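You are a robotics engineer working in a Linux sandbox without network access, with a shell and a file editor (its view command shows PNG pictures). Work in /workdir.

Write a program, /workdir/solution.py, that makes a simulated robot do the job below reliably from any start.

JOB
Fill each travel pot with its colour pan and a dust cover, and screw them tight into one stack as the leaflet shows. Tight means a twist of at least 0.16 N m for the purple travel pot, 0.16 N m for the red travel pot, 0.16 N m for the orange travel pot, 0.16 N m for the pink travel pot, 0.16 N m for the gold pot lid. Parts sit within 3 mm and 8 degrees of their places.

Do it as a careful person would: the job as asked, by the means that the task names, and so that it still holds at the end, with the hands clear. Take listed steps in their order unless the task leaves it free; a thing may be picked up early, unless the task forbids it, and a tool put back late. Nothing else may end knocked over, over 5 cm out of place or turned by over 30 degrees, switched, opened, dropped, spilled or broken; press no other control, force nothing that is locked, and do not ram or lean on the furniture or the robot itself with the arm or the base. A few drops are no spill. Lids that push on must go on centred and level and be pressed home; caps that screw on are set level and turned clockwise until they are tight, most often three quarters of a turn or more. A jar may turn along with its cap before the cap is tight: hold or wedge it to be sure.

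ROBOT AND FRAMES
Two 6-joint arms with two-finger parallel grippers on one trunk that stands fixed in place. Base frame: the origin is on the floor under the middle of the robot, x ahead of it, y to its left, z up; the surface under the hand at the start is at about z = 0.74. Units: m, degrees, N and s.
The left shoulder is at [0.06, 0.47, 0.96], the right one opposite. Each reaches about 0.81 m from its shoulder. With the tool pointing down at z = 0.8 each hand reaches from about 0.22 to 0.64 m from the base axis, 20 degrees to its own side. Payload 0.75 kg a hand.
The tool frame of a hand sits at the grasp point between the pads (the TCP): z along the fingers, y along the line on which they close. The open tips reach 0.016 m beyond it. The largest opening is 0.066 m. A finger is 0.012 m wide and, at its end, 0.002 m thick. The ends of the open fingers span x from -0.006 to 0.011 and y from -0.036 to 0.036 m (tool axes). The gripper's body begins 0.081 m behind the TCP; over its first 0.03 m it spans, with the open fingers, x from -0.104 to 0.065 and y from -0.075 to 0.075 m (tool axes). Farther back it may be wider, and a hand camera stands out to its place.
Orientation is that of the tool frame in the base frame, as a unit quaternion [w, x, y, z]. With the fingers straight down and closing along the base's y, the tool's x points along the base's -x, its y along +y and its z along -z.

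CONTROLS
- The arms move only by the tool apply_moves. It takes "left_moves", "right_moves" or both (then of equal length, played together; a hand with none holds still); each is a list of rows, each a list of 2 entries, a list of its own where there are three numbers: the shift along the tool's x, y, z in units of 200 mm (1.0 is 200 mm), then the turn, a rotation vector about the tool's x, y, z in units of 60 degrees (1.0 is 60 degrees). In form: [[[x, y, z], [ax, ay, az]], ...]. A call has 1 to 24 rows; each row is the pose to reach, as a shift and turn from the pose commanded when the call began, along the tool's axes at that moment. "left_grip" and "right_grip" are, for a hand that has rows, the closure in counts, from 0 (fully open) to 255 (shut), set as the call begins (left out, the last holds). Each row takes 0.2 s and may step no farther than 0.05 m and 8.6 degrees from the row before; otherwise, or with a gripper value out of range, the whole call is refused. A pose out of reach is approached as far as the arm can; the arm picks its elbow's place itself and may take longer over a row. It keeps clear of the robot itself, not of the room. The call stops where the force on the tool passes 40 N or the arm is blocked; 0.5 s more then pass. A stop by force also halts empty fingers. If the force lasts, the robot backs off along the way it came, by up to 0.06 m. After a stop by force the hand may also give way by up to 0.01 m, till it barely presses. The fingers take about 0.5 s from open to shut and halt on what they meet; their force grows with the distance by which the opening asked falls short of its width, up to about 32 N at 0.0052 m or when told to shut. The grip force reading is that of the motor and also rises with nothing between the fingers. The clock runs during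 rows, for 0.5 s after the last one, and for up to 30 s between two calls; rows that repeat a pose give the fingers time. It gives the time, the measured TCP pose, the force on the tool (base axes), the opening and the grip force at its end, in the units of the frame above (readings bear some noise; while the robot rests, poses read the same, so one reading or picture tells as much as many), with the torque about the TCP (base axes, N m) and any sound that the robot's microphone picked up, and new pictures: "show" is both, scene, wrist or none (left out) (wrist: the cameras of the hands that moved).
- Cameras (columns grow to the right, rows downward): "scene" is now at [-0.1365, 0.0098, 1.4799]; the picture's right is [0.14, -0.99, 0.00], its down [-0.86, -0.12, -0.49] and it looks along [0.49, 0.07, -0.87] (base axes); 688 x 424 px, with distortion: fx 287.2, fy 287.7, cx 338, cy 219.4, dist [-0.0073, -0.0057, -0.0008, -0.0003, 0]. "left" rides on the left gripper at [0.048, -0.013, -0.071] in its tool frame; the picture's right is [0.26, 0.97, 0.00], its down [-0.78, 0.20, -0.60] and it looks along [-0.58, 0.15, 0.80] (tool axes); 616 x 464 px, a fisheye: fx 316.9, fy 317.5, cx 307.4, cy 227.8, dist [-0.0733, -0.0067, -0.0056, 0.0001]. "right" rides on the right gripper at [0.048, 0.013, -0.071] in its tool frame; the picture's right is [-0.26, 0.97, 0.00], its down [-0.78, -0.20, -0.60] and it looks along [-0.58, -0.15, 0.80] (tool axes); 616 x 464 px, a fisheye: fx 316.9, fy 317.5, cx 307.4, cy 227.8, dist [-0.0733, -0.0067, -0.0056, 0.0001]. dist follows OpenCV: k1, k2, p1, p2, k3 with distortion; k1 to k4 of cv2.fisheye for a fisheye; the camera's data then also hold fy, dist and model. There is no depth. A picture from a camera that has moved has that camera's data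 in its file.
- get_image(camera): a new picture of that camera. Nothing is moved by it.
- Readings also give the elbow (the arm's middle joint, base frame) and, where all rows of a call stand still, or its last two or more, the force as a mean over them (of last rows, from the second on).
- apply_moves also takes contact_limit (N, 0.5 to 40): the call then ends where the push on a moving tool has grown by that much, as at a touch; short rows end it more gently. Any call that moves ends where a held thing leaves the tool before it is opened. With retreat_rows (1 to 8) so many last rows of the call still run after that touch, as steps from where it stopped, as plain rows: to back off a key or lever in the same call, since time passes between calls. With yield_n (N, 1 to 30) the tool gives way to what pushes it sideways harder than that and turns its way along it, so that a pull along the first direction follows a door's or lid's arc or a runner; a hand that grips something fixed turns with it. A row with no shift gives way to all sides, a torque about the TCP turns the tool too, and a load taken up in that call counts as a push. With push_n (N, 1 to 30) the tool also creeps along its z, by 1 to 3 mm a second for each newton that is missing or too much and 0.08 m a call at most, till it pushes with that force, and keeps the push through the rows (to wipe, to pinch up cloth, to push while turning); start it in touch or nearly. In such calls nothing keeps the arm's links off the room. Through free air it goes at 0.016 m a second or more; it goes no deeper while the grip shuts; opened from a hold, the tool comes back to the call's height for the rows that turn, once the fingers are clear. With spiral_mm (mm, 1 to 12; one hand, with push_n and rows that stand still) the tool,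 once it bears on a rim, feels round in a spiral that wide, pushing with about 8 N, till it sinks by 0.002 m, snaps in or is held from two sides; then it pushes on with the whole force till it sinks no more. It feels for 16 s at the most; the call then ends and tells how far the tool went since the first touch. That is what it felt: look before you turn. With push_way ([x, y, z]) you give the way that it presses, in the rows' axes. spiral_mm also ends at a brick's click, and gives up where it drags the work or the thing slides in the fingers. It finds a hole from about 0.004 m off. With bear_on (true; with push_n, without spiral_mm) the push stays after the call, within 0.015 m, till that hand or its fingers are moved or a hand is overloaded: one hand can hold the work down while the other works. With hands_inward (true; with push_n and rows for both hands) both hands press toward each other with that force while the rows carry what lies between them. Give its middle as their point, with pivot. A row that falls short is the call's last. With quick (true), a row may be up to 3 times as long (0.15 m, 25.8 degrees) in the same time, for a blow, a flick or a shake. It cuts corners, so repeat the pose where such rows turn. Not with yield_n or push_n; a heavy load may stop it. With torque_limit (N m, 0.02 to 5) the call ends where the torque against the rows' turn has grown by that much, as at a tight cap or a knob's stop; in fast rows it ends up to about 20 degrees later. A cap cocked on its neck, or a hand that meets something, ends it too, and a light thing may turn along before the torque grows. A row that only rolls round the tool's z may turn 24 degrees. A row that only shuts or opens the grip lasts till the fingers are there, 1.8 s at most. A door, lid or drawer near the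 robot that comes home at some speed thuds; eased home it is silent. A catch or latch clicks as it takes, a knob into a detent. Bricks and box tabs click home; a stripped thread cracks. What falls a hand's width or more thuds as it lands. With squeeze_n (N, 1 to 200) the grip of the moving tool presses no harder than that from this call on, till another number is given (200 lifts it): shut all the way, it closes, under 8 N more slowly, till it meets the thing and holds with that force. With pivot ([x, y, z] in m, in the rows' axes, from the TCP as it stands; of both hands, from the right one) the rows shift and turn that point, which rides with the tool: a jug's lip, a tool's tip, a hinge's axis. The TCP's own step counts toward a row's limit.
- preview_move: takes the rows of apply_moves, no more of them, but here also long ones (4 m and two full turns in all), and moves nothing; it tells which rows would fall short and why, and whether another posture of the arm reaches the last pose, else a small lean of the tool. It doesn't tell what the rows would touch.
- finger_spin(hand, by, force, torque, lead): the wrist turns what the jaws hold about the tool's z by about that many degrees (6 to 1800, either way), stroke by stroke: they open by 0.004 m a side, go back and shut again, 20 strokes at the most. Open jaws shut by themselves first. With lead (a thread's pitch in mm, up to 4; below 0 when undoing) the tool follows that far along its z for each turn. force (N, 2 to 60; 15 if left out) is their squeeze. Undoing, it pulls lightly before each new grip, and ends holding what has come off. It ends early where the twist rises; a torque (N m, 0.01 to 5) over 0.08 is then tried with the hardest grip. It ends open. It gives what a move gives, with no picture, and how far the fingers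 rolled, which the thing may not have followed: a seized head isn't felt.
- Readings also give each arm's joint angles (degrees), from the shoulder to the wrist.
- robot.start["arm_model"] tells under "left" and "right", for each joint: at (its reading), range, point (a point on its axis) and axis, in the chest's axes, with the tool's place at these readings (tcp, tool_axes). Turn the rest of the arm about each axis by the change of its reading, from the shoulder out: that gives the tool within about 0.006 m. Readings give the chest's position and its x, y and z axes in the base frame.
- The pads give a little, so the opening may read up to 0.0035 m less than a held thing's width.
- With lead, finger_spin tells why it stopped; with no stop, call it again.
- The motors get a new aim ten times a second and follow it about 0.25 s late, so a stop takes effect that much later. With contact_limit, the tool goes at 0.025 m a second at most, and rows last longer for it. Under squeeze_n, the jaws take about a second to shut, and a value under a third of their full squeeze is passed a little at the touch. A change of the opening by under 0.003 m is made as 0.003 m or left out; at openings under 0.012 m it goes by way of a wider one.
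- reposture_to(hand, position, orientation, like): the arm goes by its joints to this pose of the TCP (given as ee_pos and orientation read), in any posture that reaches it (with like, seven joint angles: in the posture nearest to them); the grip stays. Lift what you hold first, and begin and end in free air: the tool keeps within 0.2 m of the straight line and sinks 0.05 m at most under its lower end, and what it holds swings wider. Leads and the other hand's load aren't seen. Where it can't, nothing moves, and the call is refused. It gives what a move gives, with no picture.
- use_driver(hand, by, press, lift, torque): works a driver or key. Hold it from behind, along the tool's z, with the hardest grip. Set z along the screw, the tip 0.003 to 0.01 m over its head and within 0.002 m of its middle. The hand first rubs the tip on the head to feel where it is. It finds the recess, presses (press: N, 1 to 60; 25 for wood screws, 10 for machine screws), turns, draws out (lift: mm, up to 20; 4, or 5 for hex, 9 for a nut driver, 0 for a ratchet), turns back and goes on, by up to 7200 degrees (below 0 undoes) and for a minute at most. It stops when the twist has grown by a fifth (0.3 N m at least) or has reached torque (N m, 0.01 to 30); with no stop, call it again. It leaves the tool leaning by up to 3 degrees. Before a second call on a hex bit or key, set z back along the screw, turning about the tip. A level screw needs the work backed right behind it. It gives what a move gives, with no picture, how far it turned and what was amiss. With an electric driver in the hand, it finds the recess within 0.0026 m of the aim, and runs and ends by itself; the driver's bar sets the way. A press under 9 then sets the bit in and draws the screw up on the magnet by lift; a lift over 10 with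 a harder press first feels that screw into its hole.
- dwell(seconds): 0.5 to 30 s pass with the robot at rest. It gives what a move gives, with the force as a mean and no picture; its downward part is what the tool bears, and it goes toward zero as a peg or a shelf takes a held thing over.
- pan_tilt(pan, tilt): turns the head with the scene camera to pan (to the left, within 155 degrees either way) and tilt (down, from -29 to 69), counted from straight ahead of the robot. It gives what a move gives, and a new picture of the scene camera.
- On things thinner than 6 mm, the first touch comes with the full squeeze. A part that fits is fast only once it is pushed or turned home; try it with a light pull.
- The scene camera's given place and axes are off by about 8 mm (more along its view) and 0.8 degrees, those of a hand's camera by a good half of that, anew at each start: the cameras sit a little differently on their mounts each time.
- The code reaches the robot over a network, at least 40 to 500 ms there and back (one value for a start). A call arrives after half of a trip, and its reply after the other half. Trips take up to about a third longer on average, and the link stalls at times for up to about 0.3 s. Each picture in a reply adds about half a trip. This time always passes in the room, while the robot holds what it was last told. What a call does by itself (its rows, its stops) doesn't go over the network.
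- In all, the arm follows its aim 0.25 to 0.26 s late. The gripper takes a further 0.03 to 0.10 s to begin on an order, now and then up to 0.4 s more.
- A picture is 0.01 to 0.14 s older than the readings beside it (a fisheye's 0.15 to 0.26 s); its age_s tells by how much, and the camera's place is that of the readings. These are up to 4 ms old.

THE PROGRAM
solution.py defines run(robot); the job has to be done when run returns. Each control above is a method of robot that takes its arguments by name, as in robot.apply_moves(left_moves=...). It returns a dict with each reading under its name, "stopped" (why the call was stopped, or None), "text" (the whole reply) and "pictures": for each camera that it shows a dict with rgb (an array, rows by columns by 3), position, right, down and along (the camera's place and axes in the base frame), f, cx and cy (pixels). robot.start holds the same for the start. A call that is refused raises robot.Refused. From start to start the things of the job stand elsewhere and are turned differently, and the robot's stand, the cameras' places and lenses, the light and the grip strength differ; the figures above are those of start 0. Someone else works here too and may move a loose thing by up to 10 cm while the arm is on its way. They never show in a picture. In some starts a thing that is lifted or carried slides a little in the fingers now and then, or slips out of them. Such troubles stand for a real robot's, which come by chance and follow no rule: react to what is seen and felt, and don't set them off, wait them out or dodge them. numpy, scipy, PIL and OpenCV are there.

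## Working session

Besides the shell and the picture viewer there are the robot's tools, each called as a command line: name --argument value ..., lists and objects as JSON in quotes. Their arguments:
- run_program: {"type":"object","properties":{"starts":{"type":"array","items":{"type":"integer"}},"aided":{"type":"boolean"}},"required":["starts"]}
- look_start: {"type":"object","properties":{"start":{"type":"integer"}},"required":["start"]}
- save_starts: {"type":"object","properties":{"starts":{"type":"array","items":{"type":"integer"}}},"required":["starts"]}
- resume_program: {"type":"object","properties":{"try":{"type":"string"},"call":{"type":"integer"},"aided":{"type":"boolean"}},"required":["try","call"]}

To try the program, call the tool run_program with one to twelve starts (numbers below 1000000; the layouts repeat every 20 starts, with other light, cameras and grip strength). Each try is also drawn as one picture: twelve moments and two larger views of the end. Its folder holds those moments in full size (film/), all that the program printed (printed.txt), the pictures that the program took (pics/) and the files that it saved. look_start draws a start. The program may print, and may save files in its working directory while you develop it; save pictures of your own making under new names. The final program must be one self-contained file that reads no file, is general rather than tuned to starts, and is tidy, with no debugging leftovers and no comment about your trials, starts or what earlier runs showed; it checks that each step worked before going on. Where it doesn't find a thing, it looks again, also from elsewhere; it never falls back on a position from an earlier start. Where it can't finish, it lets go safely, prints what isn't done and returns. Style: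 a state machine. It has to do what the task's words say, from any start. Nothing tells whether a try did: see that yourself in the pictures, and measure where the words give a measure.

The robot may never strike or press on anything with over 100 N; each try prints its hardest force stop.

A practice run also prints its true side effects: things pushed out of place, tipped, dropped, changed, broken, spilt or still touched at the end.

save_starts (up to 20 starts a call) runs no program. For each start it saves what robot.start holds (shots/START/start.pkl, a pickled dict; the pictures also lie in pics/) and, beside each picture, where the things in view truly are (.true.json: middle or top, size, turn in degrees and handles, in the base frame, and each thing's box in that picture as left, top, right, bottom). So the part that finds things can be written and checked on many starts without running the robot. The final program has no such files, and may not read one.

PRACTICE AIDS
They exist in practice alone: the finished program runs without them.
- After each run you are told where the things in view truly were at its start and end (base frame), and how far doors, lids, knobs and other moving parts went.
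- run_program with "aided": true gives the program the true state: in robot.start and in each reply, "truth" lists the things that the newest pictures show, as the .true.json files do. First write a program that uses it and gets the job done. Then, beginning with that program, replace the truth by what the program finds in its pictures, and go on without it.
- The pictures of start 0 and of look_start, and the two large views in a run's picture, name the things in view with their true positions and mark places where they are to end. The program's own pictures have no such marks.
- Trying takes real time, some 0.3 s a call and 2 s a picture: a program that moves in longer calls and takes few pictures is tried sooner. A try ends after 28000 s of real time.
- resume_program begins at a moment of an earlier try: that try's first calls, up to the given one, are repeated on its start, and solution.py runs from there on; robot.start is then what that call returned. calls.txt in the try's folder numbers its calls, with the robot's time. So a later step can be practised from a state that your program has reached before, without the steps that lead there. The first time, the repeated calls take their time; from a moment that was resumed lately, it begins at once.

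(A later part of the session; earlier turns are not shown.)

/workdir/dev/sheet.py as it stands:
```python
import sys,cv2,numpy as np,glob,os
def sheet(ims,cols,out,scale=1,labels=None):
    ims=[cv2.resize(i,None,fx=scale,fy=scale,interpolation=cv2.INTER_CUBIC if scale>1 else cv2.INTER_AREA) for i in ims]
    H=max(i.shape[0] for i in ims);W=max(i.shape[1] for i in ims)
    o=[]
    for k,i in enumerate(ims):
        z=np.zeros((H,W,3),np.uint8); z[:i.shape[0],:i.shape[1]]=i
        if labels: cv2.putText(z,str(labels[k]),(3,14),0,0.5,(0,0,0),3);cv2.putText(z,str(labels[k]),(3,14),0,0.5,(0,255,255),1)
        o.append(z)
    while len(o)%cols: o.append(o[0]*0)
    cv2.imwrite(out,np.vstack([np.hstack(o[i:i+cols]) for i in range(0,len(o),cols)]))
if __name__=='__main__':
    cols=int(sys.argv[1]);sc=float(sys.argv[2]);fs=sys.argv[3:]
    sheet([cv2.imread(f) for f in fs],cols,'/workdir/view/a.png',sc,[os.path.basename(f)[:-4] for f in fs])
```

```bash
cd /workdir; sed -n 1,290p src/d_job.py
```

```text
BASE = "black pot"
STEPS = [name for colour in ("purple", "red", "orange", "pink") for name in (colour + " pot", colour + " pan", "cover")] + ["lid"]
SHAPES = [POT, PAN, COVER] * 4 + [LID]
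PITCH, THREAD = 25.25 * MM, 4.0 * MM
SEATS = {PAN: 10.5 * MM, COVER: 21.0 * MM}
STROKE = 150.0
SWINGS = np.arange(-STROKE, STROKE + 1, 15)
PATIENCE = 50
# Aims for a landing on the neck, outward and sideways; the soft arm drifts outward where it bears on something.
LANDINGS = MM * np.array([[-0.6, 0, 0], [-0.6, 0.7, 0], [-0.6, -0.7, 0]])
# Stances of the left hand; the right one takes their mirror images.
PARK = np.array([0.25, 0.4, 1.02, 0, 0])
LOOKOUTS = np.array([[0.33, 0.22, 0.95, 43, 0], [0.45, 0.24, 0.95, 30, 0], [0.57, 0.2, 0.94, 25, 15], [0.47, 0.02, 0.93, -20, 22],
                     [0.34, 0.03, 0.91, 100, 0]])
MORE_LOOKOUTS = np.array([[0.42, 0.33, 0.93, 140, 0], [0.4, 0.1, 0.91, -70, 0], [0.28, 0.1, 0.91, 30, 0], [0.5, 0.35, 0.94, -30, 0]])


def mirrored(hand, stance):
    return stance * [1, hand.side, 1, hand.side, 1]


def pots_on(steps):
    """How many pots are screwed on after so many steps; the lid counts as one."""
    return (steps + 2) // 3


def final_tilts(shape):
    """The tilts of the grip by which a part may go onto the stack."""
    return TILTS[:3] if shape in SEATS else TILTS[:1]


class Job:
    """The state machine. Each state does one step, checks it and returns the next state."""

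    def __init__(self, robot):
        self.robot = robot
        self.hands = [Hand(robot, "left"), Hand(robot, "right")]
        self.parked = dict.fromkeys(self.hands, False)
        self.bench = self.site = self.builder = self.holder = self.holder_way = self.stack = self.top = None
        self.done = self.troubles = self.landings = 0
        self.caught, self.states = False, [0] * (len(STEPS) + 1)

    def run(self):
        state = self.survey
        while state and self.states[self.done] < PATIENCE + 5:
            self.states[self.done] += 1
            try:
                if self.states[self.done] == PATIENCE:
                    raise Trouble("too many tries")
                state = state()
            except (Trouble, self.robot.Refused, ValueError, cv2.error) as trouble:
                print("Trouble after %d of %d steps: %s" % (self.done, len(STEPS), trouble))
                self.troubles += 1
                state = self.recover
        print("Not done: " + ", ".join(STEPS[self.done:]) if self.done < len(STEPS) else "The stack is filled and tight.")

    # Moves

    def park(self, hand):
        if not self.parked[hand]:
            if self.bench and hand.stance()[4] < 60:
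                hand.go(*self.bench.route(hand, mirrored(hand, PARK), self.bench.parts), speed=0.25)
            else:
                hand.swing_to(mirrored(hand, PARK))
            self.parked[hand] = True

    def travel(self, hand, goal, **options):
        self.park(self.hands[hand is self.hands[0]])
        self.parked[hand] = False
        way = self.bench.route(hand, goal, self.bench.others(hand.load and hand.load.part)) if self.bench else [goal]
        hand.go(*way, speed=0.15 if hand.load else 0.25, **options)

    def close(self, hand, width, picture=False):
        hand.grip(0, picture)
        if not hand.holds(width):
            raise Trouble("no proper hold")

    def take(self, hand, part, foot, swing, tilt):
        """Comes down on a part and grips it."""
        stance = gripping(hand, part.shape, foot, swing, tilt)
        for _ in range(3):
            hand.go(stance, width=part.shape.opening)
            hand.settle(stance, 0.0008, 0.001, 3)
            self.close(hand, part.shape.width)
            if abs(hand.stance()[2] - stance[2]) < 0.0025:
                break
        hand.load = Load(hand, part, foot)
        hand.load.foot[1] = 0

    def let_go(self, hand, gap=0.016, rise=HOVER):
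        hand.grip(hand.width + gap)
        hand.load = None
        hand.go(hand.drawn_in(hand.stance() + rise * RISE))

    def pick(self, hand, part, stance):
        self.travel(hand, stance + HOVER * RISE, width=OPEN, picture=True)
        foot = self.find_part(View(hand), part).place
        part.place = np.r_[foot[:2], TABLE]
        self.take(hand, part, (foot + part.place) / 2, *stance[3:])
        hand.go(hand.stance() + 0.025 * RISE)

    def put(self, hand, spot, swing):
        load = hand.load
        tilt = np.clip(load.tilt(), -15, 45)
        self.travel(hand, hand.bringing(load.foot, spot, swing, tilt) + 0.025 * RISE, picture=True)
        seen = self.find_load(View(hand))
        stance = hand.bringing(load.foot, spot + 0.004 * UP * (not seen), swing, load.tilt())
        if not hand.can_take(stance):
            stance = hand.bringing(load.foot, spot + load.part.shape.radius * np.sin(abs(load.tilt() - tilt) * DEG) * UP, swing, tilt)
        hand.go(stance)
        if hand.stance()[2] > stance[2] + 0.001:
            hand.go(stance - 0.0005 * RISE, free=False)
        load.part.place = spot
        self.let_go(hand)

    def carry(self, part, plan):
        if not plan:
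            raise Trouble("no way to move the " + part.name)
        hand, stance, spot, swing = plan
        self.pick(hand, part, stance)
        self.put(hand, spot, swing)

    def stage(self, part, later):
        """Brings a part to where the builder can take it for the stack, or else nearer to there."""
        bench, builder = self.bench, self.builder
        spots, costs = bench.free_spots(part, self.site)
        strain = builder.strain(gripping(builder, part.shape, spots, 0, final_tilts(part.shape)[-1] / 2))
        costs += np.minimum(strain, 3 + 10 * apart(spots, builder.shoulder)) + 100 * (apart(spots, part.place) < 0.02)
        others = bench.others(part) + later

        def further(spot):
            cost = bench.best_grasp([builder], part.shape, spot, others, final_tilts(part.shape))[0]
            return cost if cost < 3 else 5 + bench.best_grasp([builder], part.shape, spot, others)[0]

        self.carry(part, bench.plan_move(self.hands, part, spots, costs, further))

    def look_at_stack(self, swings):
        """Takes the builder to where it sees the top of the stack beside what it holds."""
        hand = self.builder
        tip = hand.load.foot[2] if hand.load else 0.022
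        stances = hand.bringing(np.array([0.03, 0, tip + 0.022]), self.stack.place + self.stack.height * UP, swings, 0)
        room = self.bench.room(hand, stances, OPEN, self.bench.others(self.stack, hand.load and hand.load.part))
        costs = abs(swings - hand.stance()[3]) / 90 + 100 * ~hand.reaches(stances) + 100 * np.maximum(0.015 - room, 0)
        self.travel(hand, hand.drawn_in(stances[costs.argmin()]), picture=True, **({} if hand.load else {"width": OPEN}))
        return View(hand), swings[costs.argmin()]

    def come_over_mouth(self, swings, shift=(0, 0, 0)):
        """Brings the load level over the stack's mouth. Gives that stance."""
        hand, load = self.builder, self.builder.load
        view, swing = self.look_at_stack(swings)
        if not self.find_load(view) or abs(load.tilt()) > final_tilts(load.part.shape)[-1] + 10:
            raise Trouble("the %s has slid in the fingers" % load.part.name)
        view.hide(load)
        if not self.find_top(view, pots_on(self.done)):
            raise Trouble("the stack is not where it was")
        aim = self.top + rot(hand.bearing(self.top) * UP) @ shift + (POT.height + 0.003) * UP
        stance = hand.bringing(load.foot, aim, swing, load.tilt())
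        hand.go(stance + 0.012 * RISE, stance, speed=0.1)
        hand.settle(stance, 0.0007, 0.0015)
        return stance

    def withdraw(self):
        """The holder lets go and leaves along the way it came."""
        holder, way = self.holder, self.holder_way
        holder.grip(OPEN)
        holder.go(*way[min(np.linalg.norm(way - holder.stance(), axis=1).argmin() + 1, len(way) - 1):])
        self.holder_way = None

    def nudge(self):
        """Moves a part that may lie askew on the stack to the middle, from two sides."""
        hand = self.builder
        for swing in (0, 90):
            stance = np.r_[self.stack.place + (self.stack.shape.height + 0.018) * UP, swing, 0]
            self.travel(hand, stance + HOVER * RISE, width=OPEN)
            hand.go(stance)
            hand.settle(stance, 0.001, 0.001, 3)
            hand.grip(SHAPES[self.done].width + 0.001)
            self.let_go(hand, OPEN)

    def retake(self, foot, swing):
        """Grips the part of this step where it lies on the stack."""
        hand, part = self.builder, Part(STEPS[self.done], SHAPES[self.done], self.stack.place)
        self.travel(hand, gripping(hand, part.shape, foot, swing, 0) + 0.035 * RISE)
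        self.take(hand, part, foot, swing, 0)

    def lower_stack(self, loose=0.0):
        hand = self.builder
        stance = hand.bringing(hand.load.foot, self.top + (PITCH + loose) * UP, hand.stance()[3], hand.load.tilt())
        if hand.stance()[2] > stance[2] + 0.005:
            hand.go(stance, free=False)

    def straighten(self):
        """Grips the pot or lid on the neck afresh, if it may lie askew in the fingers. Tells whether it sits level."""
        hand, load = self.builder, self.builder.load
        if load.part.shape is POT and not load.tilt() and abs(load.foot[0]) < 0.002:
            return True
        hand.press(0)
        hand.grip(OPEN)
        self.take(hand, load.part, self.top + (PITCH + THREAD) * UP, hand.stance()[3], 0)
        hand.grip(0, picture=True)
        return self.find_load(View(hand)) and abs(hand.load.tilt()) < 4.5

    def wind_back(self, look):
        """Takes a fresh hold for a stroke, and looks, if asked to, whether the part lies in the middle of the pads."""
        hand, part = self.builder, self.builder.load.part
        hand.grip(OPEN)
        hand.roll(hand.stance()[3] - STROKE)
        self.close(hand, part.shape.width, look)
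        if look and self.find_load(View(hand)) and abs(hand.load.foot[0]) > 0.002:
            self.take(hand, part, hand.load.place(), STROKE, 0)

    def on_neck(self, hand):
        """Whether the hand holds a pot or the lid that it has set on the stack."""
        part = hand.load and hand.load.part
        return part and hand.holds(part.shape.width) and part not in self.bench.parts and part.shape not in SEATS

    def note_thread(self, caught):
        pots = pots_on(self.done + caught)
        self.caught, self.stack.shape = caught, pot(below=pots * PITCH / MM) if pots else BALM
        self.stack.height = self.stack.shape.height

    def free(self, hand):
        """Puts down what a hand still holds and takes it up into free air."""
        load = hand.load
        if load and hand.width > load.part.shape.width - 0.005 and load.part in self.bench.parts:
            hand.go(hand.drawn_in(hand.stance() + 0.02 * RISE), free=False)
            hand.swing_to(hand.stance())
            self.put(hand, *self.bench.rest_for(hand, self.site))
            return
        if load:
            self.bench.parts = self.bench.others(load.part)
        self.let_go(hand, 0.008 if hand.width < 0.04 else 0.016, 0.035)
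        hand.swing_to(hand.stance())

    # Looks

    def find_part(self, view, part):
        fit = view.locate(part.shape, part.place, 0.008, 0.0012)
        if not fit or fit.support < (0.48 if part.shape is LID else 0.55):
            raise Trouble("the %s is not where it was" % part.name)
        if part is not self.stack and view.name_of(part.shape, fit.place, margin=8) not in (part.name, ""):
            raise Trouble("another part lies in the place of the " + part.name)
        return fit

    def find_load(self, view):
        """Measures how the load lies in the fingers; a pitch has to earn its place by a clearly better fit."""
        hand, fits = view.hand, []
        load, (position, turn) = hand.load, hand.pose()
        if load.part.shape is not COVER:
            view.mask[:] = 1
        for pitch in (0, 7, -7, 14, -14, 22, -22):
            axis = turn @ rot([0, pitch * DEG, 0]) @ load.axis
            span = 0.008 if pitch else 0.004
            foot = view.search(load.part.shape, position + turn @ load.foot, lattice(span, turn[:, 0], span, turn[:, 2]), axis)
            fit = view.fit(load.part.shape, foot, axis, (0.0015,) * 3, 0.03)
            if fit and fit.support > 0.55:
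                fits.append((fit.support - abs(pitch) / 80, fit))
        view.mask_fingers()
        if fits:
            fit = max(fits, key=lambda option: option[0])[1]
            load.foot, load.axis = turn.T @ (fit.place - position), turn.T @ fit.axis
            return fit

    def find_top(self, view, pots, loose=0.0):
        """Finds the top pot of the stack, or its lid, if it stands level at the height it should."""
        foot = self.stack.place + (pots * PITCH + loose / 2) * UP
        fit = view.locate(LID if pots == pots_on(len(STEPS)) else SHOULDER, foot, 0.012, 0.003)
        if fit and fit.support > 0.5 and abs(fit.place[2] - foot[2]) < 0.007 + loose / 2:
            self.top, self.stack.place = np.r_[fit.place[:2], (fit.place[2] + foot[2]) / 2], np.r_[fit.place[:2], TABLE]
            return fit

    def find_filling(self, view):
        """Finds the pan or cover of this step, if it lies flat in the top pot."""
        shape = SHAPES[self.done]
        view.keep_within(self.top + circle(0.0185, POT.height, 40))
        seat = self.top + SEATS[shape] * UP
        fit = view.locate(shape, seat, 0.002, 0.003)
        if (fit and fit.support > 0.6 and abs(fit.place[2] - seat[2]) < 0.005
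                and view.name_of(shape, fit.place, shade=0.68) == STEPS[self.done]):
            return fit

    def find_stray(self, view):
        """Finds the pan or cover of this step, if it lies flat on the top pot's rim."""
        shape, rim = SHAPES[self.done], self.stack.place + self.stack.shape.height * UP
        fit = view.locate(shape, rim, 0.024, 0.003)
        if (fit and fit.support > 0.75 and apart(fit.place, rim) > 0.003 and abs(fit.place[2] - rim[2]) < 0.004
                and view.name_of(shape, fit.place) == STEPS[self.done]):
            return fit
```

```bash
cd /workdir; sed -n 290,580p src/d_job.py
```

```text
            return fit

    def find_stack(self, views):
        """Finds a stack that has been moved, with or without the pot of this step."""
        stack, shifts = self.stack, lattice(0.12, np.eye(3)[0], 0.12, np.eye(3)[1], 0.002)
        for caught in (True, False) if SHAPES[self.done] is POT else (False,):
            self.note_thread(caught)
            name = ([BASE] + STEPS[::3])[pots_on(self.done + caught)]
            fits = [view.locate(stack.shape, view.search(stack.shape, stack.place, shifts), 0.003, 0.003) for view in views]
            fits = [fit for fit in fits if fit and fit.support > 0.6 and abs(fit.place[2] - TABLE) < 0.006
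                    and fit.view.name_of(stack.shape, fit.place) == name]
            if fits:
                stack.place = np.r_[max(group(fits, 0.008), key=len)[0].place[:2], TABLE]
                return True
        return False

    def tour(self, lookouts):
        """Pictures from the lookouts, which are turned a little otherwise after each trouble."""
        views = []
        for hand in self.hands:
            for stance in mirrored(hand, lookouts - [0, 0, 0, 25 * abs(np.sin(self.troubles)), 0]):
                stance[2] = max(stance[2], TABLE + self.stack.height + 0.05 if self.stack else 0)
                self.travel(hand, hand.drawn_in(stance), width=OPEN, picture=True)
                views.append(View(hand))
        return views

    def take_stock(self, groups):
        """The parts still needed, by the best groups of sightings, and the names of those not seen."""
        parts, wanted = [], STEPS[self.done + self.caught:] + [BASE] * (not self.stack)
        for members in sorted(groups, key=lambda members: -sum(fit.support - 0.5 for fit in members)):
            place = np.r_[np.median([fit.place[:2] for fit in members], axis=0), TABLE]
            if members[0].name in wanted and all(apart(place, part.place) > 0.03 for part in parts):
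                wanted.remove(members[0].name)
                parts.append(Part(members[0].name, members[0].shape, place))
        return parts, wanted

    # States

    def survey(self):
        """Finds all parts, and from them how the arms and cameras truly stand."""
        views = [] if self.troubles else [View(hand) for hand in self.hands]
        for hand in self.hands:
            self.park(hand)
        for lookouts in (LOOKOUTS, MORE_LOOKOUTS):
            views += self.tour(lookouts)
            for hand in self.hands:
                fit_mount(hand, [view for view in views if view.hand is hand])
            rough = [fit for view in views for fit in view.detect((POT, BALM, PAN), 0.012)]
            calibrate(self.hands, group(rough, 0.15), (100, 50, 25, 12, 6, 3, 3))
            for _ in range(2):
                calibrate(self.hands, group([fit for view in views for fit in view.detect(height_spread=0.003)], 0.008), (6, 3, 3, 3))
            parts, missing = self.take_stock(group([fit for view in views for fit in view.detect()], 0.008))
            if not missing:
                self.bench = Bench(views, parts)
                return self.choose_site
        raise Trouble("not found: " + ", ".join(missing))

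    def choose_site(self):
        """Chooses where the stack is built, which hand builds it and which one holds it."""
        bench, base = self.bench, self.bench.named(BASE)[0]
        spots, options = np.vstack([bench.spots, base.place]), []
        crowd = sum(0.3 * np.clip((0.125 - apart(spots, part.place)) / 0.05, 0, 1)
                    + (apart(spots, part.place) < (0.068 if part.name == STEPS[self.done] else 0.095)) for part in bench.others(base))
        for builder, holder in (self.hands, self.hands[::-1]):
            far = sum(not builder.reaches(gripping(builder, part.shape, part.place, 0, 0) + HOVER * RISE) for part in bench.parts)
            out, across = apart(spots, builder.shoulder), apart(spots, holder.shoulder)
            costs = crowd + 0.8 * far + 0.5 * (apart(spots, base.place) > 0) + 4 * out + 2 * abs(across - 0.6)
            usable = (out < 0.55) & (across > 0.49) & (across < 0.73) & (spots[:, 0] > 0.3)
            options += [(costs[k], spots[k], builder, holder) for k in np.flatnonzero(usable)]
        for _, spot, builder, holder in sorted(options, key=lambda option: option[0]):
            sweep = gripping(builder, POT, spot + PITCH * UP, SWINGS, 0)
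            if bench.room(builder, sweep, OPEN, []).min() > 0.02 and all(
                    bench.hold_height(holder, spot + shift, []) < TABLE + 0.09 for shift in circle(0.012, 0, 4)):
                self.site, self.builder, self.holder = spot, builder, holder
                return self.clear_site
        raise Trouble("no place to build the stack")

    def clear_site(self):
        """Moves off the parts that the growing stack would bar, and brings the balm pot to the site."""
        bench, base = self.bench, self.bench.named(BASE)[0]
        for part in bench.others(base):
            turn = max(step for step, name in enumerate(STEPS) if name == part.name)
            later = [Part(BASE, POT, self.site, POT.height + PITCH * pots_on(turn))]
            distance, around = apart(part.place, self.site), bench.others(part, base) + later
            if distance < 0.064 or (distance < 0.2 and bench.best_grasp(self.hands, part.shape, part.place, around)[0] > 3.5):
                self.stage(part, later)
                return self.clear_site
        if apart(base.place, self.site) < 0.01:
            self.stack = base
            return self.fetch
        plan = bench.plan_move(self.hands, base, self.site[None], np.zeros(1))
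        if plan:
            self.carry(base, plan)
        else:
            self.stage(base, [])
        return self.clear_site

    def fetch(self):
        """The builder takes the next part; one that is too far for a steep grip is brought nearer first."""
        if self.done == len(STEPS):
            return self.finish
        if self.caught:
            return self.review
        parts = self.bench.named(STEPS[self.done])
        if not parts:
            return self.search
        shape, tilts = SHAPES[self.done], final_tilts(SHAPES[self.done])
        options = [(*self.bench.best_grasp([self.builder], shape, part.place, self.bench.others(part), tilts), part) for part in parts]
        cost, stance, part = min(options, key=lambda option: option[0] + 5 * apart(option[2].place, self.site))
        if cost > 3.5:
            self.stage(min(parts, key=lambda part: apart(part.place, self.builder.shoulder)), [])
            return self.fetch
        self.pick(self.builder, part, stance)
        return self.fill if shape in SEATS else self.set_on

    def fill(self):
        """Lowers a cover to its seat, or a pan as far as the fingers can follow, and lets it go."""
        hand = self.builder
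        stance = self.come_over_mouth(SWINGS)
        self.bench.parts.remove(hand.load.part)
        if SHAPES[self.done] is PAN:
            stance[2] = self.top[2] + POT.height + 0.018
        else:
            stance[2] -= POT.height - SEATS[COVER]
        hand.go(stance)
        self.let_go(hand, 0.009, 0.023)
        return self.inspect

    def set_on(self):
        """Sets a pot or the lid on the neck and presses it down. It must neither stay up on the rim nor sit cocked."""
        hand, shift = self.builder, LANDINGS[self.landings % len(LANDINGS)]
        seated = self.come_over_mouth(np.array([STROKE]), shift) - (0.003 + POT.height - PITCH - THREAD) * RISE
        self.bench.parts.remove(hand.load.part)
        self.landings += 1
        hand.go(seated, free=False)
        hand.press(0.007)
        return self.run_down if hand.stance()[2] < seated[2] + 0.0016 and self.straighten() else self.try_thread

    def run_down(self):
        """Starts the thread under a push, so that the stack does not turn along. The part has to sink."""
        hand = self.builder
        hand.press(0.007)
        height = hand.stance()[2]
        hand.roll(2 * STROKE)
        hand.press(0)
        self.note_thread(height - hand.stance()[2] > 0.0007)
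        return self.hold if self.caught else self.try_thread

    def try_thread(self):
        """Lifts the pot or lid on the neck, and looks whether the stack comes along or stays behind."""
        hand = self.builder
        hand.go(hand.stance() + 0.012 * RISE, free=False)
        hand.swing_to(hand.stance())
        self.stack.height = pots_on(self.done + 1) * PITCH + POT.height
        view, _ = self.look_at_stack(np.clip(hand.stance()[3:4], -STROKE, STROKE))
        view.hide(hand.load)
        self.note_thread(not self.find_top(view, pots_on(self.done)))
        if self.caught:
            self.lower_stack(THREAD)
            self.straighten()
            return self.hold
        self.bench.parts.append(hand.load.part)
        return self.set_on

    def hold(self):
        """The other hand takes hold of the pot below the joint; a low stack is lifted for that."""
        hand, holder = self.builder, self.holder
        seam = self.top[2] + PITCH
        height = self.bench.hold_height(holder, hand.load.place(), self.bench.others(self.stack), seam - 0.016)
        if height == np.inf:
            raise Trouble("no room to hold the stack")
        self.parked[holder], way = False, holder.way_out(holding(holder, hand.load.place(), height))
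        holder.swing_to(way[-1])
        if height + 0.016 - seam > 0.002:
            hand.go(hand.stance() + (height + 0.016 - seam) * RISE, free=False)
        self.holder_way = way = holder.way_out(holding(holder, hand.load.place(), hand.load.place()[2] - 0.018))
        holder.go(*way[-2::-1], width=OPEN)
        holder.settle(way[0], 0.0012, 0.0025, 3)
        self.close(holder, POT.width)
        return self.tighten

    def tighten(self):
        """Turns stroke by stroke until the wrist, which gives a degree for each 0.13 N m, stays far enough behind. The opening
        shrinks where the pads slip and begin to ride off."""
        hand, lags, slipped = self.builder, np.array([1.3]), False
        for _ in range(6):
            self.wind_back(slipped)
            if slipped and lags.max() > 2.3:
                return self.set_down
            width, slipped = hand.width, False
            while hand.stance()[3] > -STROKE and not slipped:
                lags = np.append(lags, hand.roll(20 if lags[-3:].max() < 1.3 else 5))
                slipped = hand.width < width - 0.0009
                if not slipped and (lags[-1] > 3.3 or np.maximum(lags - 1.7, 0).sum() > 6):
                    hand.roll(-lags[-1])
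                    return self.set_down
            hand.roll(-max(lags[-1], 0.5))
        raise Trouble("the joint does not get tight")

    def set_down(self):
        self.withdraw()
        self.lower_stack()
        self.let_go(self.builder, rise=0.035)
        return self.inspect

    def inspect(self):
        """Looks whether the part of this step is in its place."""
        shape, pots = SHAPES[self.done], pots_on(self.done + 1)
        self.stack.height = pots * PITCH + (LID if shape is LID else POT).height
        view, _ = self.look_at_stack(SWINGS)
        if not self.find_top(view, pots) or (shape in SEATS and not self.find_filling(view)):
            raise Trouble("the %s is not in its place" % STEPS[self.done])
        self.done, self.caught, self.landings = self.done + 1, False, 0
        return self.fetch

    def recover(self):
        """Frees the hands and goes on from what is then seen, unless this step has taken too many tries."""
        patient = self.states[self.done] < PATIENCE and self.done < len(STEPS)
        if self.holder_way is not None:
            self.builder.grip(0)
            self.withdraw()
        if self.builder and self.on_neck(self.builder):
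            self.lower_stack(THREAD)
            if patient:
                return self.try_thread
        for hand in self.hands:
            if not self.parked[hand] and hand.stance()[4] < 60:
                self.free(hand)
        if not patient:
            return self.finish
        return self.review if self.stack else self.search if self.bench else self.survey

    def review(self):
        """Looks whether the part of this step has got onto the stack, and takes it up if it is not yet in its place."""
        hand, shape, pots = self.builder, SHAPES[self.done], pots_on(self.done + 1)
        self.stack.height = pots * PITCH + (LID if shape is LID else POT).height + 0.005
        view, swing = self.look_at_stack(SWINGS)
        neck = self.stack.place
        if shape not in SEATS and self.find_top(view, pots, THREAD):
            foot = self.top + THREAD / 2 * UP * (not self.caught)
            self.stack.place, self.top = neck, neck + pots_on(self.done) * PITCH * UP
            self.retake(foot, STROKE)
            return self.try_thread
        if self.find_top(view, pots_on(self.done)):
            self.note_thread(False)
        else:
            self.top = None
        if shape in SEATS and self.top is not None and self.find_filling(view):
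            self.done += 1
        elif shape in SEATS and (stray := self.find_stray(View(hand))):
            self.retake(stray.place, swing)
            self.bench.parts.append(hand.load.part)
            hand.go(hand.stance() + 0.02 * RISE)
            return self.fill
        return self.search

    def search(self):
        """Finds the parts that are left anew, and the stack if it has been moved."""
        fits, before, lost = [], self.bench.others(self.stack), self.stack and self.top is None
        for lookouts in (LOOKOUTS, MORE_LOOKOUTS):
            views = self.tour(lookouts)
            lost = lost and not self.find_stack(views)
            fits += [fit for view in views for fit in self.bench.sightings(view, self.stack)]
            parts, missing = self.take_stock(group(fits, 0.008))
            if not missing and not lost:
                break
        needed = STEPS[self.done] if self.stack else BASE
        unseen = [old for old in before if old.name in missing and old.name != needed]
        parts += [old for old in unseen if all(apart(old.place, new.place) > 0.03 for new in parts)]
        self.bench.parts = parts + [self.stack] * bool(self.stack)
        if needed in missing and self.stack and not lost:
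            self.nudge()
        if needed in missing or lost:
            raise Trouble("the %s is not found" % ("stack" if lost else needed))
        if not self.stack:
            return self.choose_site
        self.stack.height = self.stack.shape.height
        return self.fetch if apart(self.stack.place, self.site) < 0.02 else self.choose_site

    def finish(self):
        for hand in self.hands:
            self.park(hand)


def run(robot):
    Job(robot).run()
```

```bash
cd /workdir; ls runs | tail -30; cat runs/040_start5015/printed.txt | head -30; ls runs/040_start5015/ runs/040_start5015/pics | head -150 | tr '\n' ' '; cat dev/pp.py
```

```text
037_start421
038_start405
038_start413
038_start422
039_start423
039_start424
039_start425
039_start426
039_start427
039_start428
039_start429
039_start430
039_start431
039_start432
039_start433
039_start434
040_start13318
040_start24419
040_start35520
040_start46621
040_start5015
040_start57722
040_start68803
040_start7116
040_start79909
040_start81011
040_start92114
040_start9217
041_start5015
041_start81011
Trouble after 3 of 13 steps: the red pot is not where it was
Trouble after 3 of 13 steps: the red pot is not found
Trouble after 3 of 13 steps: the red pot is not where it was
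Trouble after 3 of 13 steps: the red pot is not where it was
Trouble after 3 of 13 steps: the red pot is not found
Trouble after 3 of 13 steps: the red pot is not where it was
Trouble after 3 of 13 steps: the red pot is not found
Trouble after 3 of 13 steps: the red pot is not found
Trouble after 3 of 13 steps: the red pot is not where it was
Trouble after 3 of 13 steps: the red pot is not where it was
Trouble after 3 of 13 steps: the red pot is not found
Trouble after 3 of 13 steps: the red pot is not where it was
Trouble after 3 of 13 steps: the red pot is not found
Trouble after 3 of 13 steps: the red pot is not where it was
Trouble after 3 of 13 steps: too many tries
Not done: red pot, red pan, cover, orange pot, orange pan, cover, pink pot, pink pan, cover, lid
runs/040_start5015/: calls.txt film film.png pics printed.txt solution.py  runs/040_start5015/pics: 000_left.json 000_left.png 000_right.json 000_right.png 000_scene.json 000_scene.png 003_left.json 003_left.png 005_left.json 005_left.png 006_left.json 006_left.png 007_left.json 007_left.png 010_left.json 010_left.png 013_right.json 013_right.png 015_right.json 015_right.png 016_right.json 016_right.png 017_right.json 017_right.png 020_right.json 020_right.png 022_right.json 022_right.png 031_right.json 031_right.png 036_right.json 036_right.png 043_right.json 043_right.png 050_left.json 050_left.png 056_left.json 056_left.png 063_right.json 063_right.png 073_right.json 073_right.png 124_right.json 124_right.png 125_right.json 125_right.png 130_right.json 130_right.png 135_right.json 135_right.png 139_right.json 139_right.png 145_right.json 145_right.png 146_right.json 146_right.png 153_right.json 153_right.png 158_right.json 158_right.png 161_left.json 161_left.png 168_left.json 168_left.png 175_right.json 175_right.png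 180_right.json 180_right.png 182_left.json 182_left.png 183_left.json 183_left.png 184_left.json 184_left.png 186_left.json 186_left.png 188_left.json 188_left.png 190_right.json 190_right.png 192_right.json 192_right.png 193_right.json 193_right.png 194_right.json 194_right.png 196_right.json 196_right.png 200_left.json 200_left.png 203_left.json 203_left.png 205_left.json 205_left.png 206_left.json 206_left.png 209_right.json 209_right.png 213_right.json 213_right.png 214_right.json 214_right.png 215_right.json 215_right.png 231_right.json 231_right.png 235_left.json 235_left.png 236_left.json 236_left.png 237_left.json 237_left.png 238_left.json 238_left.png 240_left.json 240_left.png 243_right.json 243_right.png 244_right.json 244_right.png 245_right.json 245_right.png 246_right.json 246_right.png 248_right.json 248_right.png 251_right.json 251_right.png 255_right.json 255_right.png 257_left.json 257_left.png 258_left.json 258_left.png 259_left.json 259_left.png 260_left.json 260_left.png 263_left.json 263_left.png 265_right.json import sys,cv2,glob
sys.path.insert(0,'dev')
from sheet import sheet
fs=[f for k in sys.argv[3:] for f in sorted(glob.glob(f'runs/{sys.argv[1]}/pics/{int(k):03d}_*.png'))]
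sc=float(sys.argv[2])
sheet([cv2.resize(cv2.imread(f),(int(616*sc),int(464*sc)),interpolation=cv2.INTER_AREA) for f in fs],int(1850/(616*sc)),'view/a.png',1,[f.split('/')[-1] for f in fs])
```

```bash
cd /workdir; python3 dev/pp.py 040_start5015 0.74 139 153 158 161 168 175 180 182; sed -n 150,182p runs/040_start5015/calls.txt | cut -c1-200
```

```text
150 323.6 s apply_moves
151 326.0 s apply_moves
152 328.4 s apply_moves
153 332.5 s apply_moves
154 336.0 s apply_moves
155 339.2 s apply_moves
156 343.6 s apply_moves
157 346.4 s apply_moves
158 348.8 s apply_moves
159 351.2 s apply_moves
160 355.3 s apply_moves
161 358.7 s apply_moves
162 361.9 s apply_moves
163 368.2 s apply_moves
164 371.6 s apply_moves
165 374.7 s apply_moves
166 379.2 s apply_moves
167 383.8 s apply_moves
168 387.9 s apply_moves
169 393.2 s apply_moves
170 396.8 s apply_moves
171 400.1 s apply_moves
172 403.5 s apply_moves
173 406.7 s apply_moves
174 411.2 s apply_moves
175 415.7 s apply_moves
176 419.9 s apply_moves
177 425.1 s apply_moves
178 428.8 s apply_moves
179 433.2 s apply_moves
180 435.2 s apply_moves
181 436.6 s apply_moves
182 437.4 s apply_moves
```

View /workdir/view/a.png

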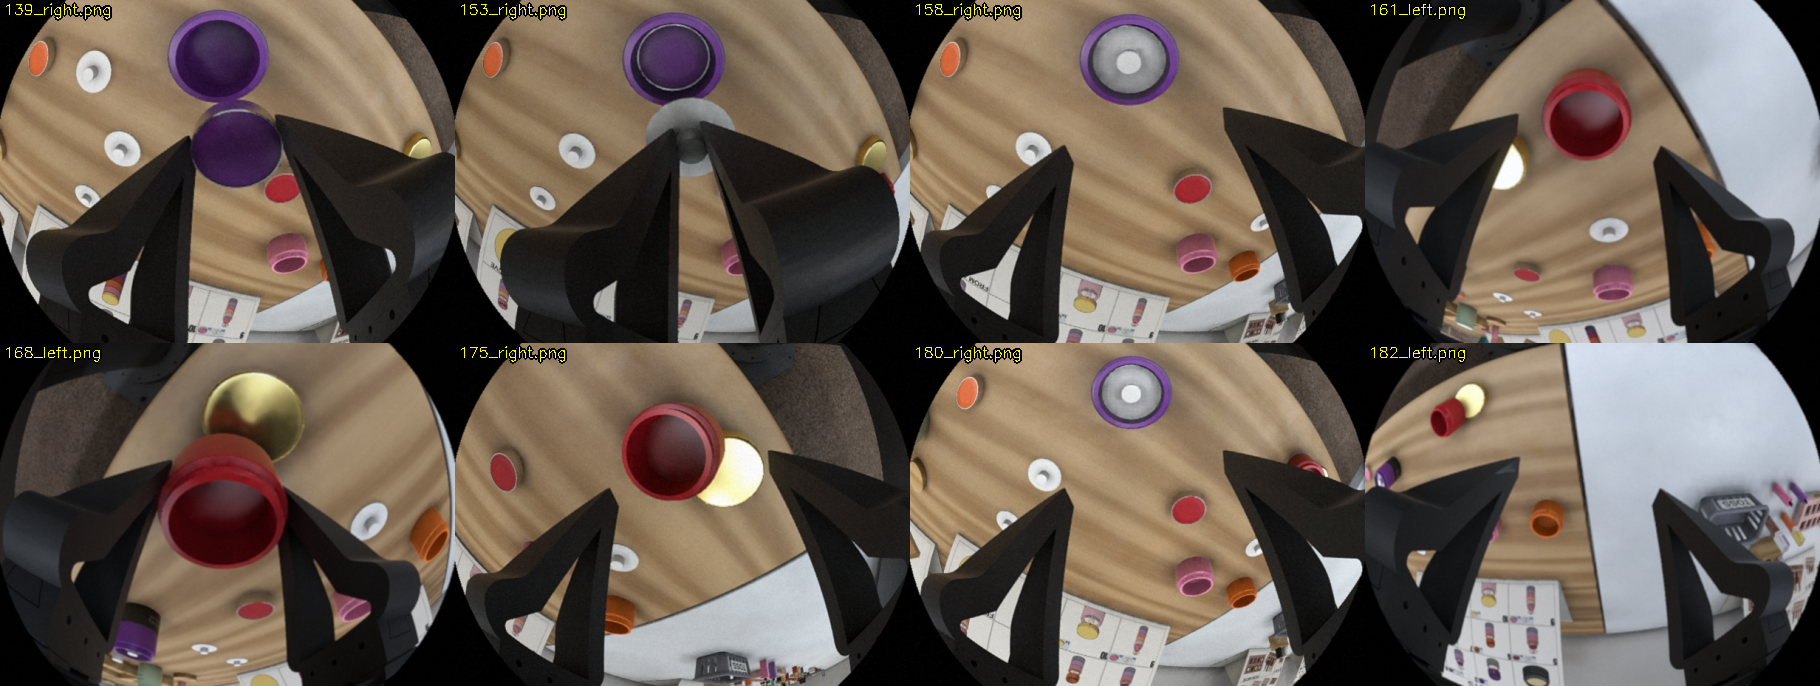

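```bash
cd /workdir; cat runs/040_start81011/printed.txt | head -5; cat dev/hook.py; cat dev/rl.py; cat dev/p4.py; ls dev
```

```text
Trouble after 0 of 13 steps: the black pot is not where it was
Trouble after 0 of 13 steps: no way to move the black pot
Trouble after 0 of 13 steps: no way to move the black pot
Trouble after 0 of 13 steps: no way to move the black pot
Trouble after 0 of 13 steps: no way to move the black pot


# ---- development hooks
import pickle as _pk, time as _t, traceback as _tb, functools as _ft
np.set_printoptions(precision=2,suppress=True,linewidth=220)
_T0=_t.time(); _LOG=[]; _J=[None]; _OUT=open('trace.txt','w'); _ST=['']
def _p(*a): print(*a,file=_OUT,flush=True)
def _short(n):
    if 'dust' in n: return 'cover'
    if 'gold' in n: return 'lid'
    if 'travel' in n or 'balm' in n or 'colour pan' in n: return n.split()[0]+' '+n.split()[-1]
_vi=View.__init__
def _view(self,hand):
    _vi(self,hand)
    if _LOG and _LOG[-1]['reply'] is hand.reply and _LOG[-1]['hand']==hand.name: return
    pic=dict(hand.reply['pictures'][hand.name]); j=_J[0]
    pic['rgb']=cv2.imencode('.png',pic['rgb'])[1]
    L=hand.load
    _LOG.append(dict(reply=hand.reply,hand=hand.name,q=hand.q.copy(),width=hand.width,pic=pic,truth=hand.reply.get('truth'),tag=_ST[0] if hand.reply is not hand.robot.start else 'start',error=hand.error.copy(),
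        load=L and (L.part.name,L.foot.copy(),L.axis.copy()),done=j and j.done,stack=j and j.stack and j.stack.place.copy(),parts=j and j.bench and [(p.name,p.place.copy()) for p in j.bench.parts]))
    s=''
    if j and j.stack is not None and hand.reply.get('truth'):
        T=[t for t in hand.reply['truth'] if _short(t['name']) and apart(np.array(t['centre']),j.stack.place)<0.03]
        s=' | '.join(f"{_short(t['name'])} {np.round(np.array(t['centre'])*1000).astype(int)} t{t['tilt']} y{t['yaw']:.0f}" for t in sorted(T,key=lambda t:t['centre'][2])[-3:])
    _p(f'   view {len(_LOG)-1} {hand.name}',s)
View.__init__=_view
_hr=Hand.read; _N=[0]
def _read(self,reply):
    _hr(self,reply)
    if hasattr(self,'aim'):
        _N[0]+=1
        ex=[l for l in reply['text'].split('\n') if l and not l.startswith(('left_','right_','clock','chest','head','taken','left joints','right joints'))]
        _p(f"  #{_N[0]} {reply['clock']} {self.name[0]} st {self.stance()*[1000,1000,1000,1,1]} w {self.width*1000:.1f} F {reply[self.name+'_wrist_force']} M {reply[self.name+'_moment']}",ex or '',reply['stopped'] or '')
Hand.read=_read
_hg=Hand.go
def _go(self,*st,**k):
    _hg(self,*st,**k); _p('     miss',(self.stance()-st[-1])*[1000,1000,1000,1,1],'lag',(self.aim-self.q-self.band(self.q)[0])/DEG)
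Hand.go=_go
def _wrap(name):
    f=getattr(Job,name)
    @_ft.wraps(f)
    def g(self,*a,**k):
        _J[0]=self; old=_ST[0]; _ST[0]=name
        d=' '.join(getattr(x,'name','') for x in a if hasattr(x,'name') and x.name)
        if name not in _QUIET: _p(name.upper(),self.done,d,'real %.0f'%(_t.time()-_T0))
        if name=='find_load': L=a[0].hand.load; was=L.foot.copy(),L.axis.copy()
        if name=='find_top': was=self.stack.place+a[1]*PITCH*UP
        if name=='find_part': was=a[1].place.copy()
        if name=='find_stray': was=self.stack.place+self.stack.shape.height*UP
        try: r=f(self,*a,**k)
        finally: _ST[0]=old
        if isinstance(r,Fit):
            h=r.view.hand; p,R=h.pose()
            if name=='find_load': _p('   held: support %.2f'%r.support,'foot',1000*h.load.foot,'d',1000*(h.load.foot-was[0]),'axis',h.load.axis[:2]/DEG,'was',was[1][:2]/DEG)
            elif name=='find_filling': _p('   filling: support %.2f'%r.support,1000*(r.place-self.top))
            else: _p('   %s: support %.2f'%(name,r.support),1000*r.place,'moved',1000*(r.place-was))
        elif name in _QUIET: _p('NOTE',name,'failed')
        if name=='search': _p('NOTE',[(p.name,(p.place[:2]*1000).astype(int).tolist()) for p in self.bench.parts])
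        if name=='choose_site': _p('site',self.site,self.builder.name)
        return r
    setattr(Job,name,g)
_QUIET=('find_load','find_top','find_part','find_filling','find_stray')
for _n in [n for n in vars(Job) if n[0]!='_' and n not in 'run park travel close let_go take lower_stack on_neck note_thread carry look_at_stack come_over_mouth tour take_stock withdraw'.split()]: _wrap(_n)
_hroll=Hand.roll
def _roll(self,a,*b,**k):
    r=_hroll(self,a,*b,**k); _p('     roll %.0f lag %.2f'%(a,r)); return r
Hand.roll=_roll
_ti=Trouble.__init__
def _tr(self,*a): _ti(self,*a); _tb.extract_stack()[-2][2] not in('solve','joints') and _p('TROUBLE',*a)
Trouble.__init__=_tr
_run=run
def run(robot):
    t=_t.time()
    try: _run(robot)
    except BaseException as e:
        _p(_tb.format_exc()); print('ERR',repr(e),_tb.extract_tb(e.__traceback__)[-1][1:3])
    print('done',_J[0].done,'calls',_N[0],'views',len(_LOG),'real %.0f'%(_t.time()-t))
    for v in _LOG: del v['reply']
    _pk.dump(dict(log=_LOG,start={k:v for k,v in robot.start.items() if k!='pictures'}),open('log.pkl','wb'))
exec(open('dev/off.py').read()); exec(open(__import__('os').environ.get('SRC','src')+'/d_job.py').read())
import os,zlib
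_EX={}
def expose(im,key,D,hand):
    level=float(os.environ.get('LEVEL',0))
    if not level: return im
    if key not in _EX:
        ims=[cv2.imdecode(v['pic']['rgb'],1) for v in D['log'] if v['hand']==hand and v['tag']=='survey'][:5]
        a=np.float32(np.vstack([i[::4,::4].reshape(-1,3) for i in ims])); r,g,b=a.T
        m=(b>0.6*g)&(b<0.88*g)&(r>1.05*g)&(r<1.42*g); m&=g>0.6*np.percentile(g[m],90)
        rg=np.random.default_rng(zlib.crc32(key.encode()))
        _EX[key]=level*np.array([rg.uniform(1.12,1.32),1,rg.uniform(.68,.82)])/np.median(a[m],0)
    return np.uint8(np.clip(im*_EX[key]+np.random.default_rng(0).normal(0,1.5,im.shape),0,255))
def rload(run,which=None):
    path=glob.glob(f'runs/{run}log.pkl' if run.endswith('/') else f'runs/{run}*/log.pkl')[0]
    D=pickle.load(open(path,'rb')); r=Rb(); r.start=dict(D['start']); r.start['pictures']={v['hand']:v['pic'] for v in D['log'] if v['tag']=='start'}
    H={n:Hand(r,n) for n in('left','right')}; V={}
    last={v['hand']:v['error'] for v in D['log']}
    for n,h in H.items(): h.error=last[n].copy()
    for k,v in enumerate(D['log']):
        if which is not None and not (k in which if not callable(which) else which(k,v)): continue
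        h=H[v['hand']]; h.q=v['q']; h.width=v['width']; pic=dict(v['pic']); pic['rgb']=expose(cv2.imdecode(pic['rgb'],1),run+h.name,D,h.name); h.reply=dict(pictures={h.name:pic}); V[k]=View(h); V[k].log=v; V[k].tag=v['tag']; V[k].rgb=pic['rgb']
    return H,V
def overlay(v,fits,sc=1):
    im=cv2.cvtColor(v.rgb,cv2.COLOR_RGB2BGR)
    im=cv2.resize(im,None,fx=sc,fy=sc,interpolation=cv2.INTER_CUBIC)
    for f in fits:
        if f is None: continue
        T=upright(f.axis)
        P=f.shape.outline(T.T@(v.camera()[0]-f.place),int(30*sc))@T.T+f.place
        px=v.pixels(P); uv=(px+0.5)*sc-0.5
        for u,sh in zip(uv,v.shows(px)): cv2.circle(im,tuple(np.round(u*16).astype(int).tolist()),12,(0,255,0) if sh else (255,100,0),-1,cv2.LINE_AA,4)
        cv2.putText(im,'%s %.2f'%(f.name or '',f.support),tuple((uv.min(0)-[0,4]).astype(int).tolist()),0,0.45,(255,0,0),1,cv2.LINE_AA)
    return im
if __name__=='__main__' and len(sys.argv)>3 and sys.argv[1]=='show':
    ks=list(map(int,sys.argv[3:])); H,V=rload(sys.argv[2],ks)
    sheet([overlay(V[k],V[k].detect()) for k in ks],min(3,len(ks)),'view/a.png',1,[f'{k} {V[k].tag}' for k in ks])
exec(open('dev/p2.py').read().split("if __name__=='__main__' and len(sys.argv)>1")[0])
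class Moved(Dry):
    def pick(s,hand,part,st):
        s.n+=1
        if s.n==s.at:
            b=s.bench
            for _ in range(200):
                a=s.rng.uniform(0,7); p=part.place+s.rng.uniform(0.03,0.1)*np.array([np.cos(a),np.sin(a),0])
                if apart(b.spots,p).min()<0.012 and all(apart(p,o.place)>o.shape.radius+part.shape.radius+0.012 for o in b.others(part)) and min(apart(p,h.shoulder) for h in s.hands)<0.70: break
            else: p=part.place
            s.out.append(f'MOVED {part.name} {(1000*part.place[:2]).astype(int)}->{(1000*p[:2]).astype(int)}'); part.place=p
            raise KeyError
        super().pick(hand,part,st)
def dry2(H,b,seed):
    b=copy.copy(b); b.parts=[mk(p.name,p.place) for p in b.parts]
    j=Moved(H,b,0.002,seed); j.n=0; j.at=[1,1,2,3][seed%4] if seed%8<4 else j.rng.integers(3,19); st=j.choose_site; t=time.time(); err=''
    while st and len(j.out)<70:
        try: st=st()
        except KeyError: st=j.fetch if j.stack else j.choose_site
        except Trouble as e: err='TROUBLE %s at %d'%(e,j.done); break
    if len(j.out)>=70: err='LOOP'
    return j,f"{seed} {err} {j.builder and j.builder.name} {j.site is not None and (1000*j.site[:2]).astype(int)} moves {sum('->' in o for o in j.out)} {time.time()-t:.0f}s "+' '.join(o for o in j.out if 'MOVED' in o or 'Hinf' in o)
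if __name__=='__main__' and len(sys.argv)>2:
  runs=sorted(r+'/' for r in os.listdir('runs') if r[:3] in('023','024'))
  a,n=int(sys.argv[1]),int(sys.argv[2])
  for i,r in enumerate(runs[a::2]):
    H,b,D=bench_from(r)
    for seed in range(n): print(r,dry2(H,b,seed+16*i)[1][:230],flush=True)
a1.py
a10.py
a11.py
a12.py
a13.py
a14.py
a15.py
a16.py
a2.py
a9.py
a9b.py
ba1.pkl
ba1.py
ba2.pkl
ba2.py
ba3.py
base.py
c1.py
c2.py
c3.py
c4.py
cache_023_start10.pkl
cache_023_start11.pkl
cache_023_start12.pkl
cache_023_start13.pkl
cache_023_start14.pkl
cache_023_start15.pkl
cache_023_start6.pkl
cache_023_start8.pkl
cache_024_start0.pkl
cache_024_start1.pkl
cache_024_start16.pkl
cache_024_start17.pkl
cache_024_start18.pkl
cache_024_start19.pkl
cache_024_start2.pkl
cache_024_start3.pkl
cache_024_start4.pkl
cache_024_start5.pkl
cache_024_start7.pkl
cache_024_start9.pkl
cache_025_start3.pkl
cam.py
col0.pkl
col1.pkl
d1.py
d2.pkl
d2.py
d3.py
d4.py
d5.py
d6.py
d7.py
d8.py
d9.py
e1.py
e10.py
e11.py
e12.py
e13.py
e14.py
e2.py
e26.py
e27.py
e28.py
e3.py
e4.py
e5.py
e6.py
e7.py
e8.py
e9.py
e_body.py
ed.py
ev.py
ev10.py
ev2.py
ev3.py
ev4.py
ev5.py
ev6.py
ev7.py
ev8.py
ev9.py
evl.py
fing.pkl
fing.py
fp.py
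hook.py
hyst.pkl
inj1.py
inj2.py
inj3.py
kin.py
l1.py
l2.py
lag.py
lag2.py
lag3.py
lay.py
layouts.pkl
leaf.py
off.py
off_020_start1.npy
off_020_start2.npy
off_020_start6.npy
off_020_start8.npy
off_022_start10.npy
off_022_start14.npy
off_022_start6.npy
off_022_start8.npy
off_023_start10.npy
off_023_start11.npy
off_023_start12.npy
off_023_start13.npy
off_023_start14.npy
off_023_start15.npy
off_023_start6.npy
off_023_start8.npy
off_024_start0.npy
off_024_start1.npy
off_024_start16.npy
off_024_start17.npy
off_024_start18.npy
off_024_start19.npy
off_024_start2.npy
off_024_start3.npy
off_024_start4.npy
off_024_start5.npy
off_024_start7.npy
off_024_start9.npy
off_025_start0.npy
off_025_start16.npy
off_025_start18.npy
off_025_start3.npy
off_026_start0.npy
off_026_start16.npy
off_026_start18.npy
off_026_start3.npy
off_027_start126.npy
off_027_start128.npy
off_027_start130.npy
off_027_start131.npy
off_027_start132.npy
off_027_start133.npy
off_027_start134.npy
off_027_start135.npy
off_028_start200.npy
off_028_start201.npy
off_028_start203.npy
off_028_start204.npy
off_028_start205.npy
off_028_start207.npy
off_028_start209.npy
off_028_start216.npy
off_028_start217.npy
off_028_start218.npy
off_028_start219.npy
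off_034_start379.npy
off_036_start407.npy
overview.py
p1.py
p2.py
p3.py
p4.py
plot.py
pp.py
q1.py
rl.py
sel.py
sheet.py
so.py
so2.py
sum.py
surv.pkl
t1.py
t2.py
t3.py
t4.py
x1.py
x2.py
x3.py
x4.py
x5.py
x6.py
x7.py
zc.py
```

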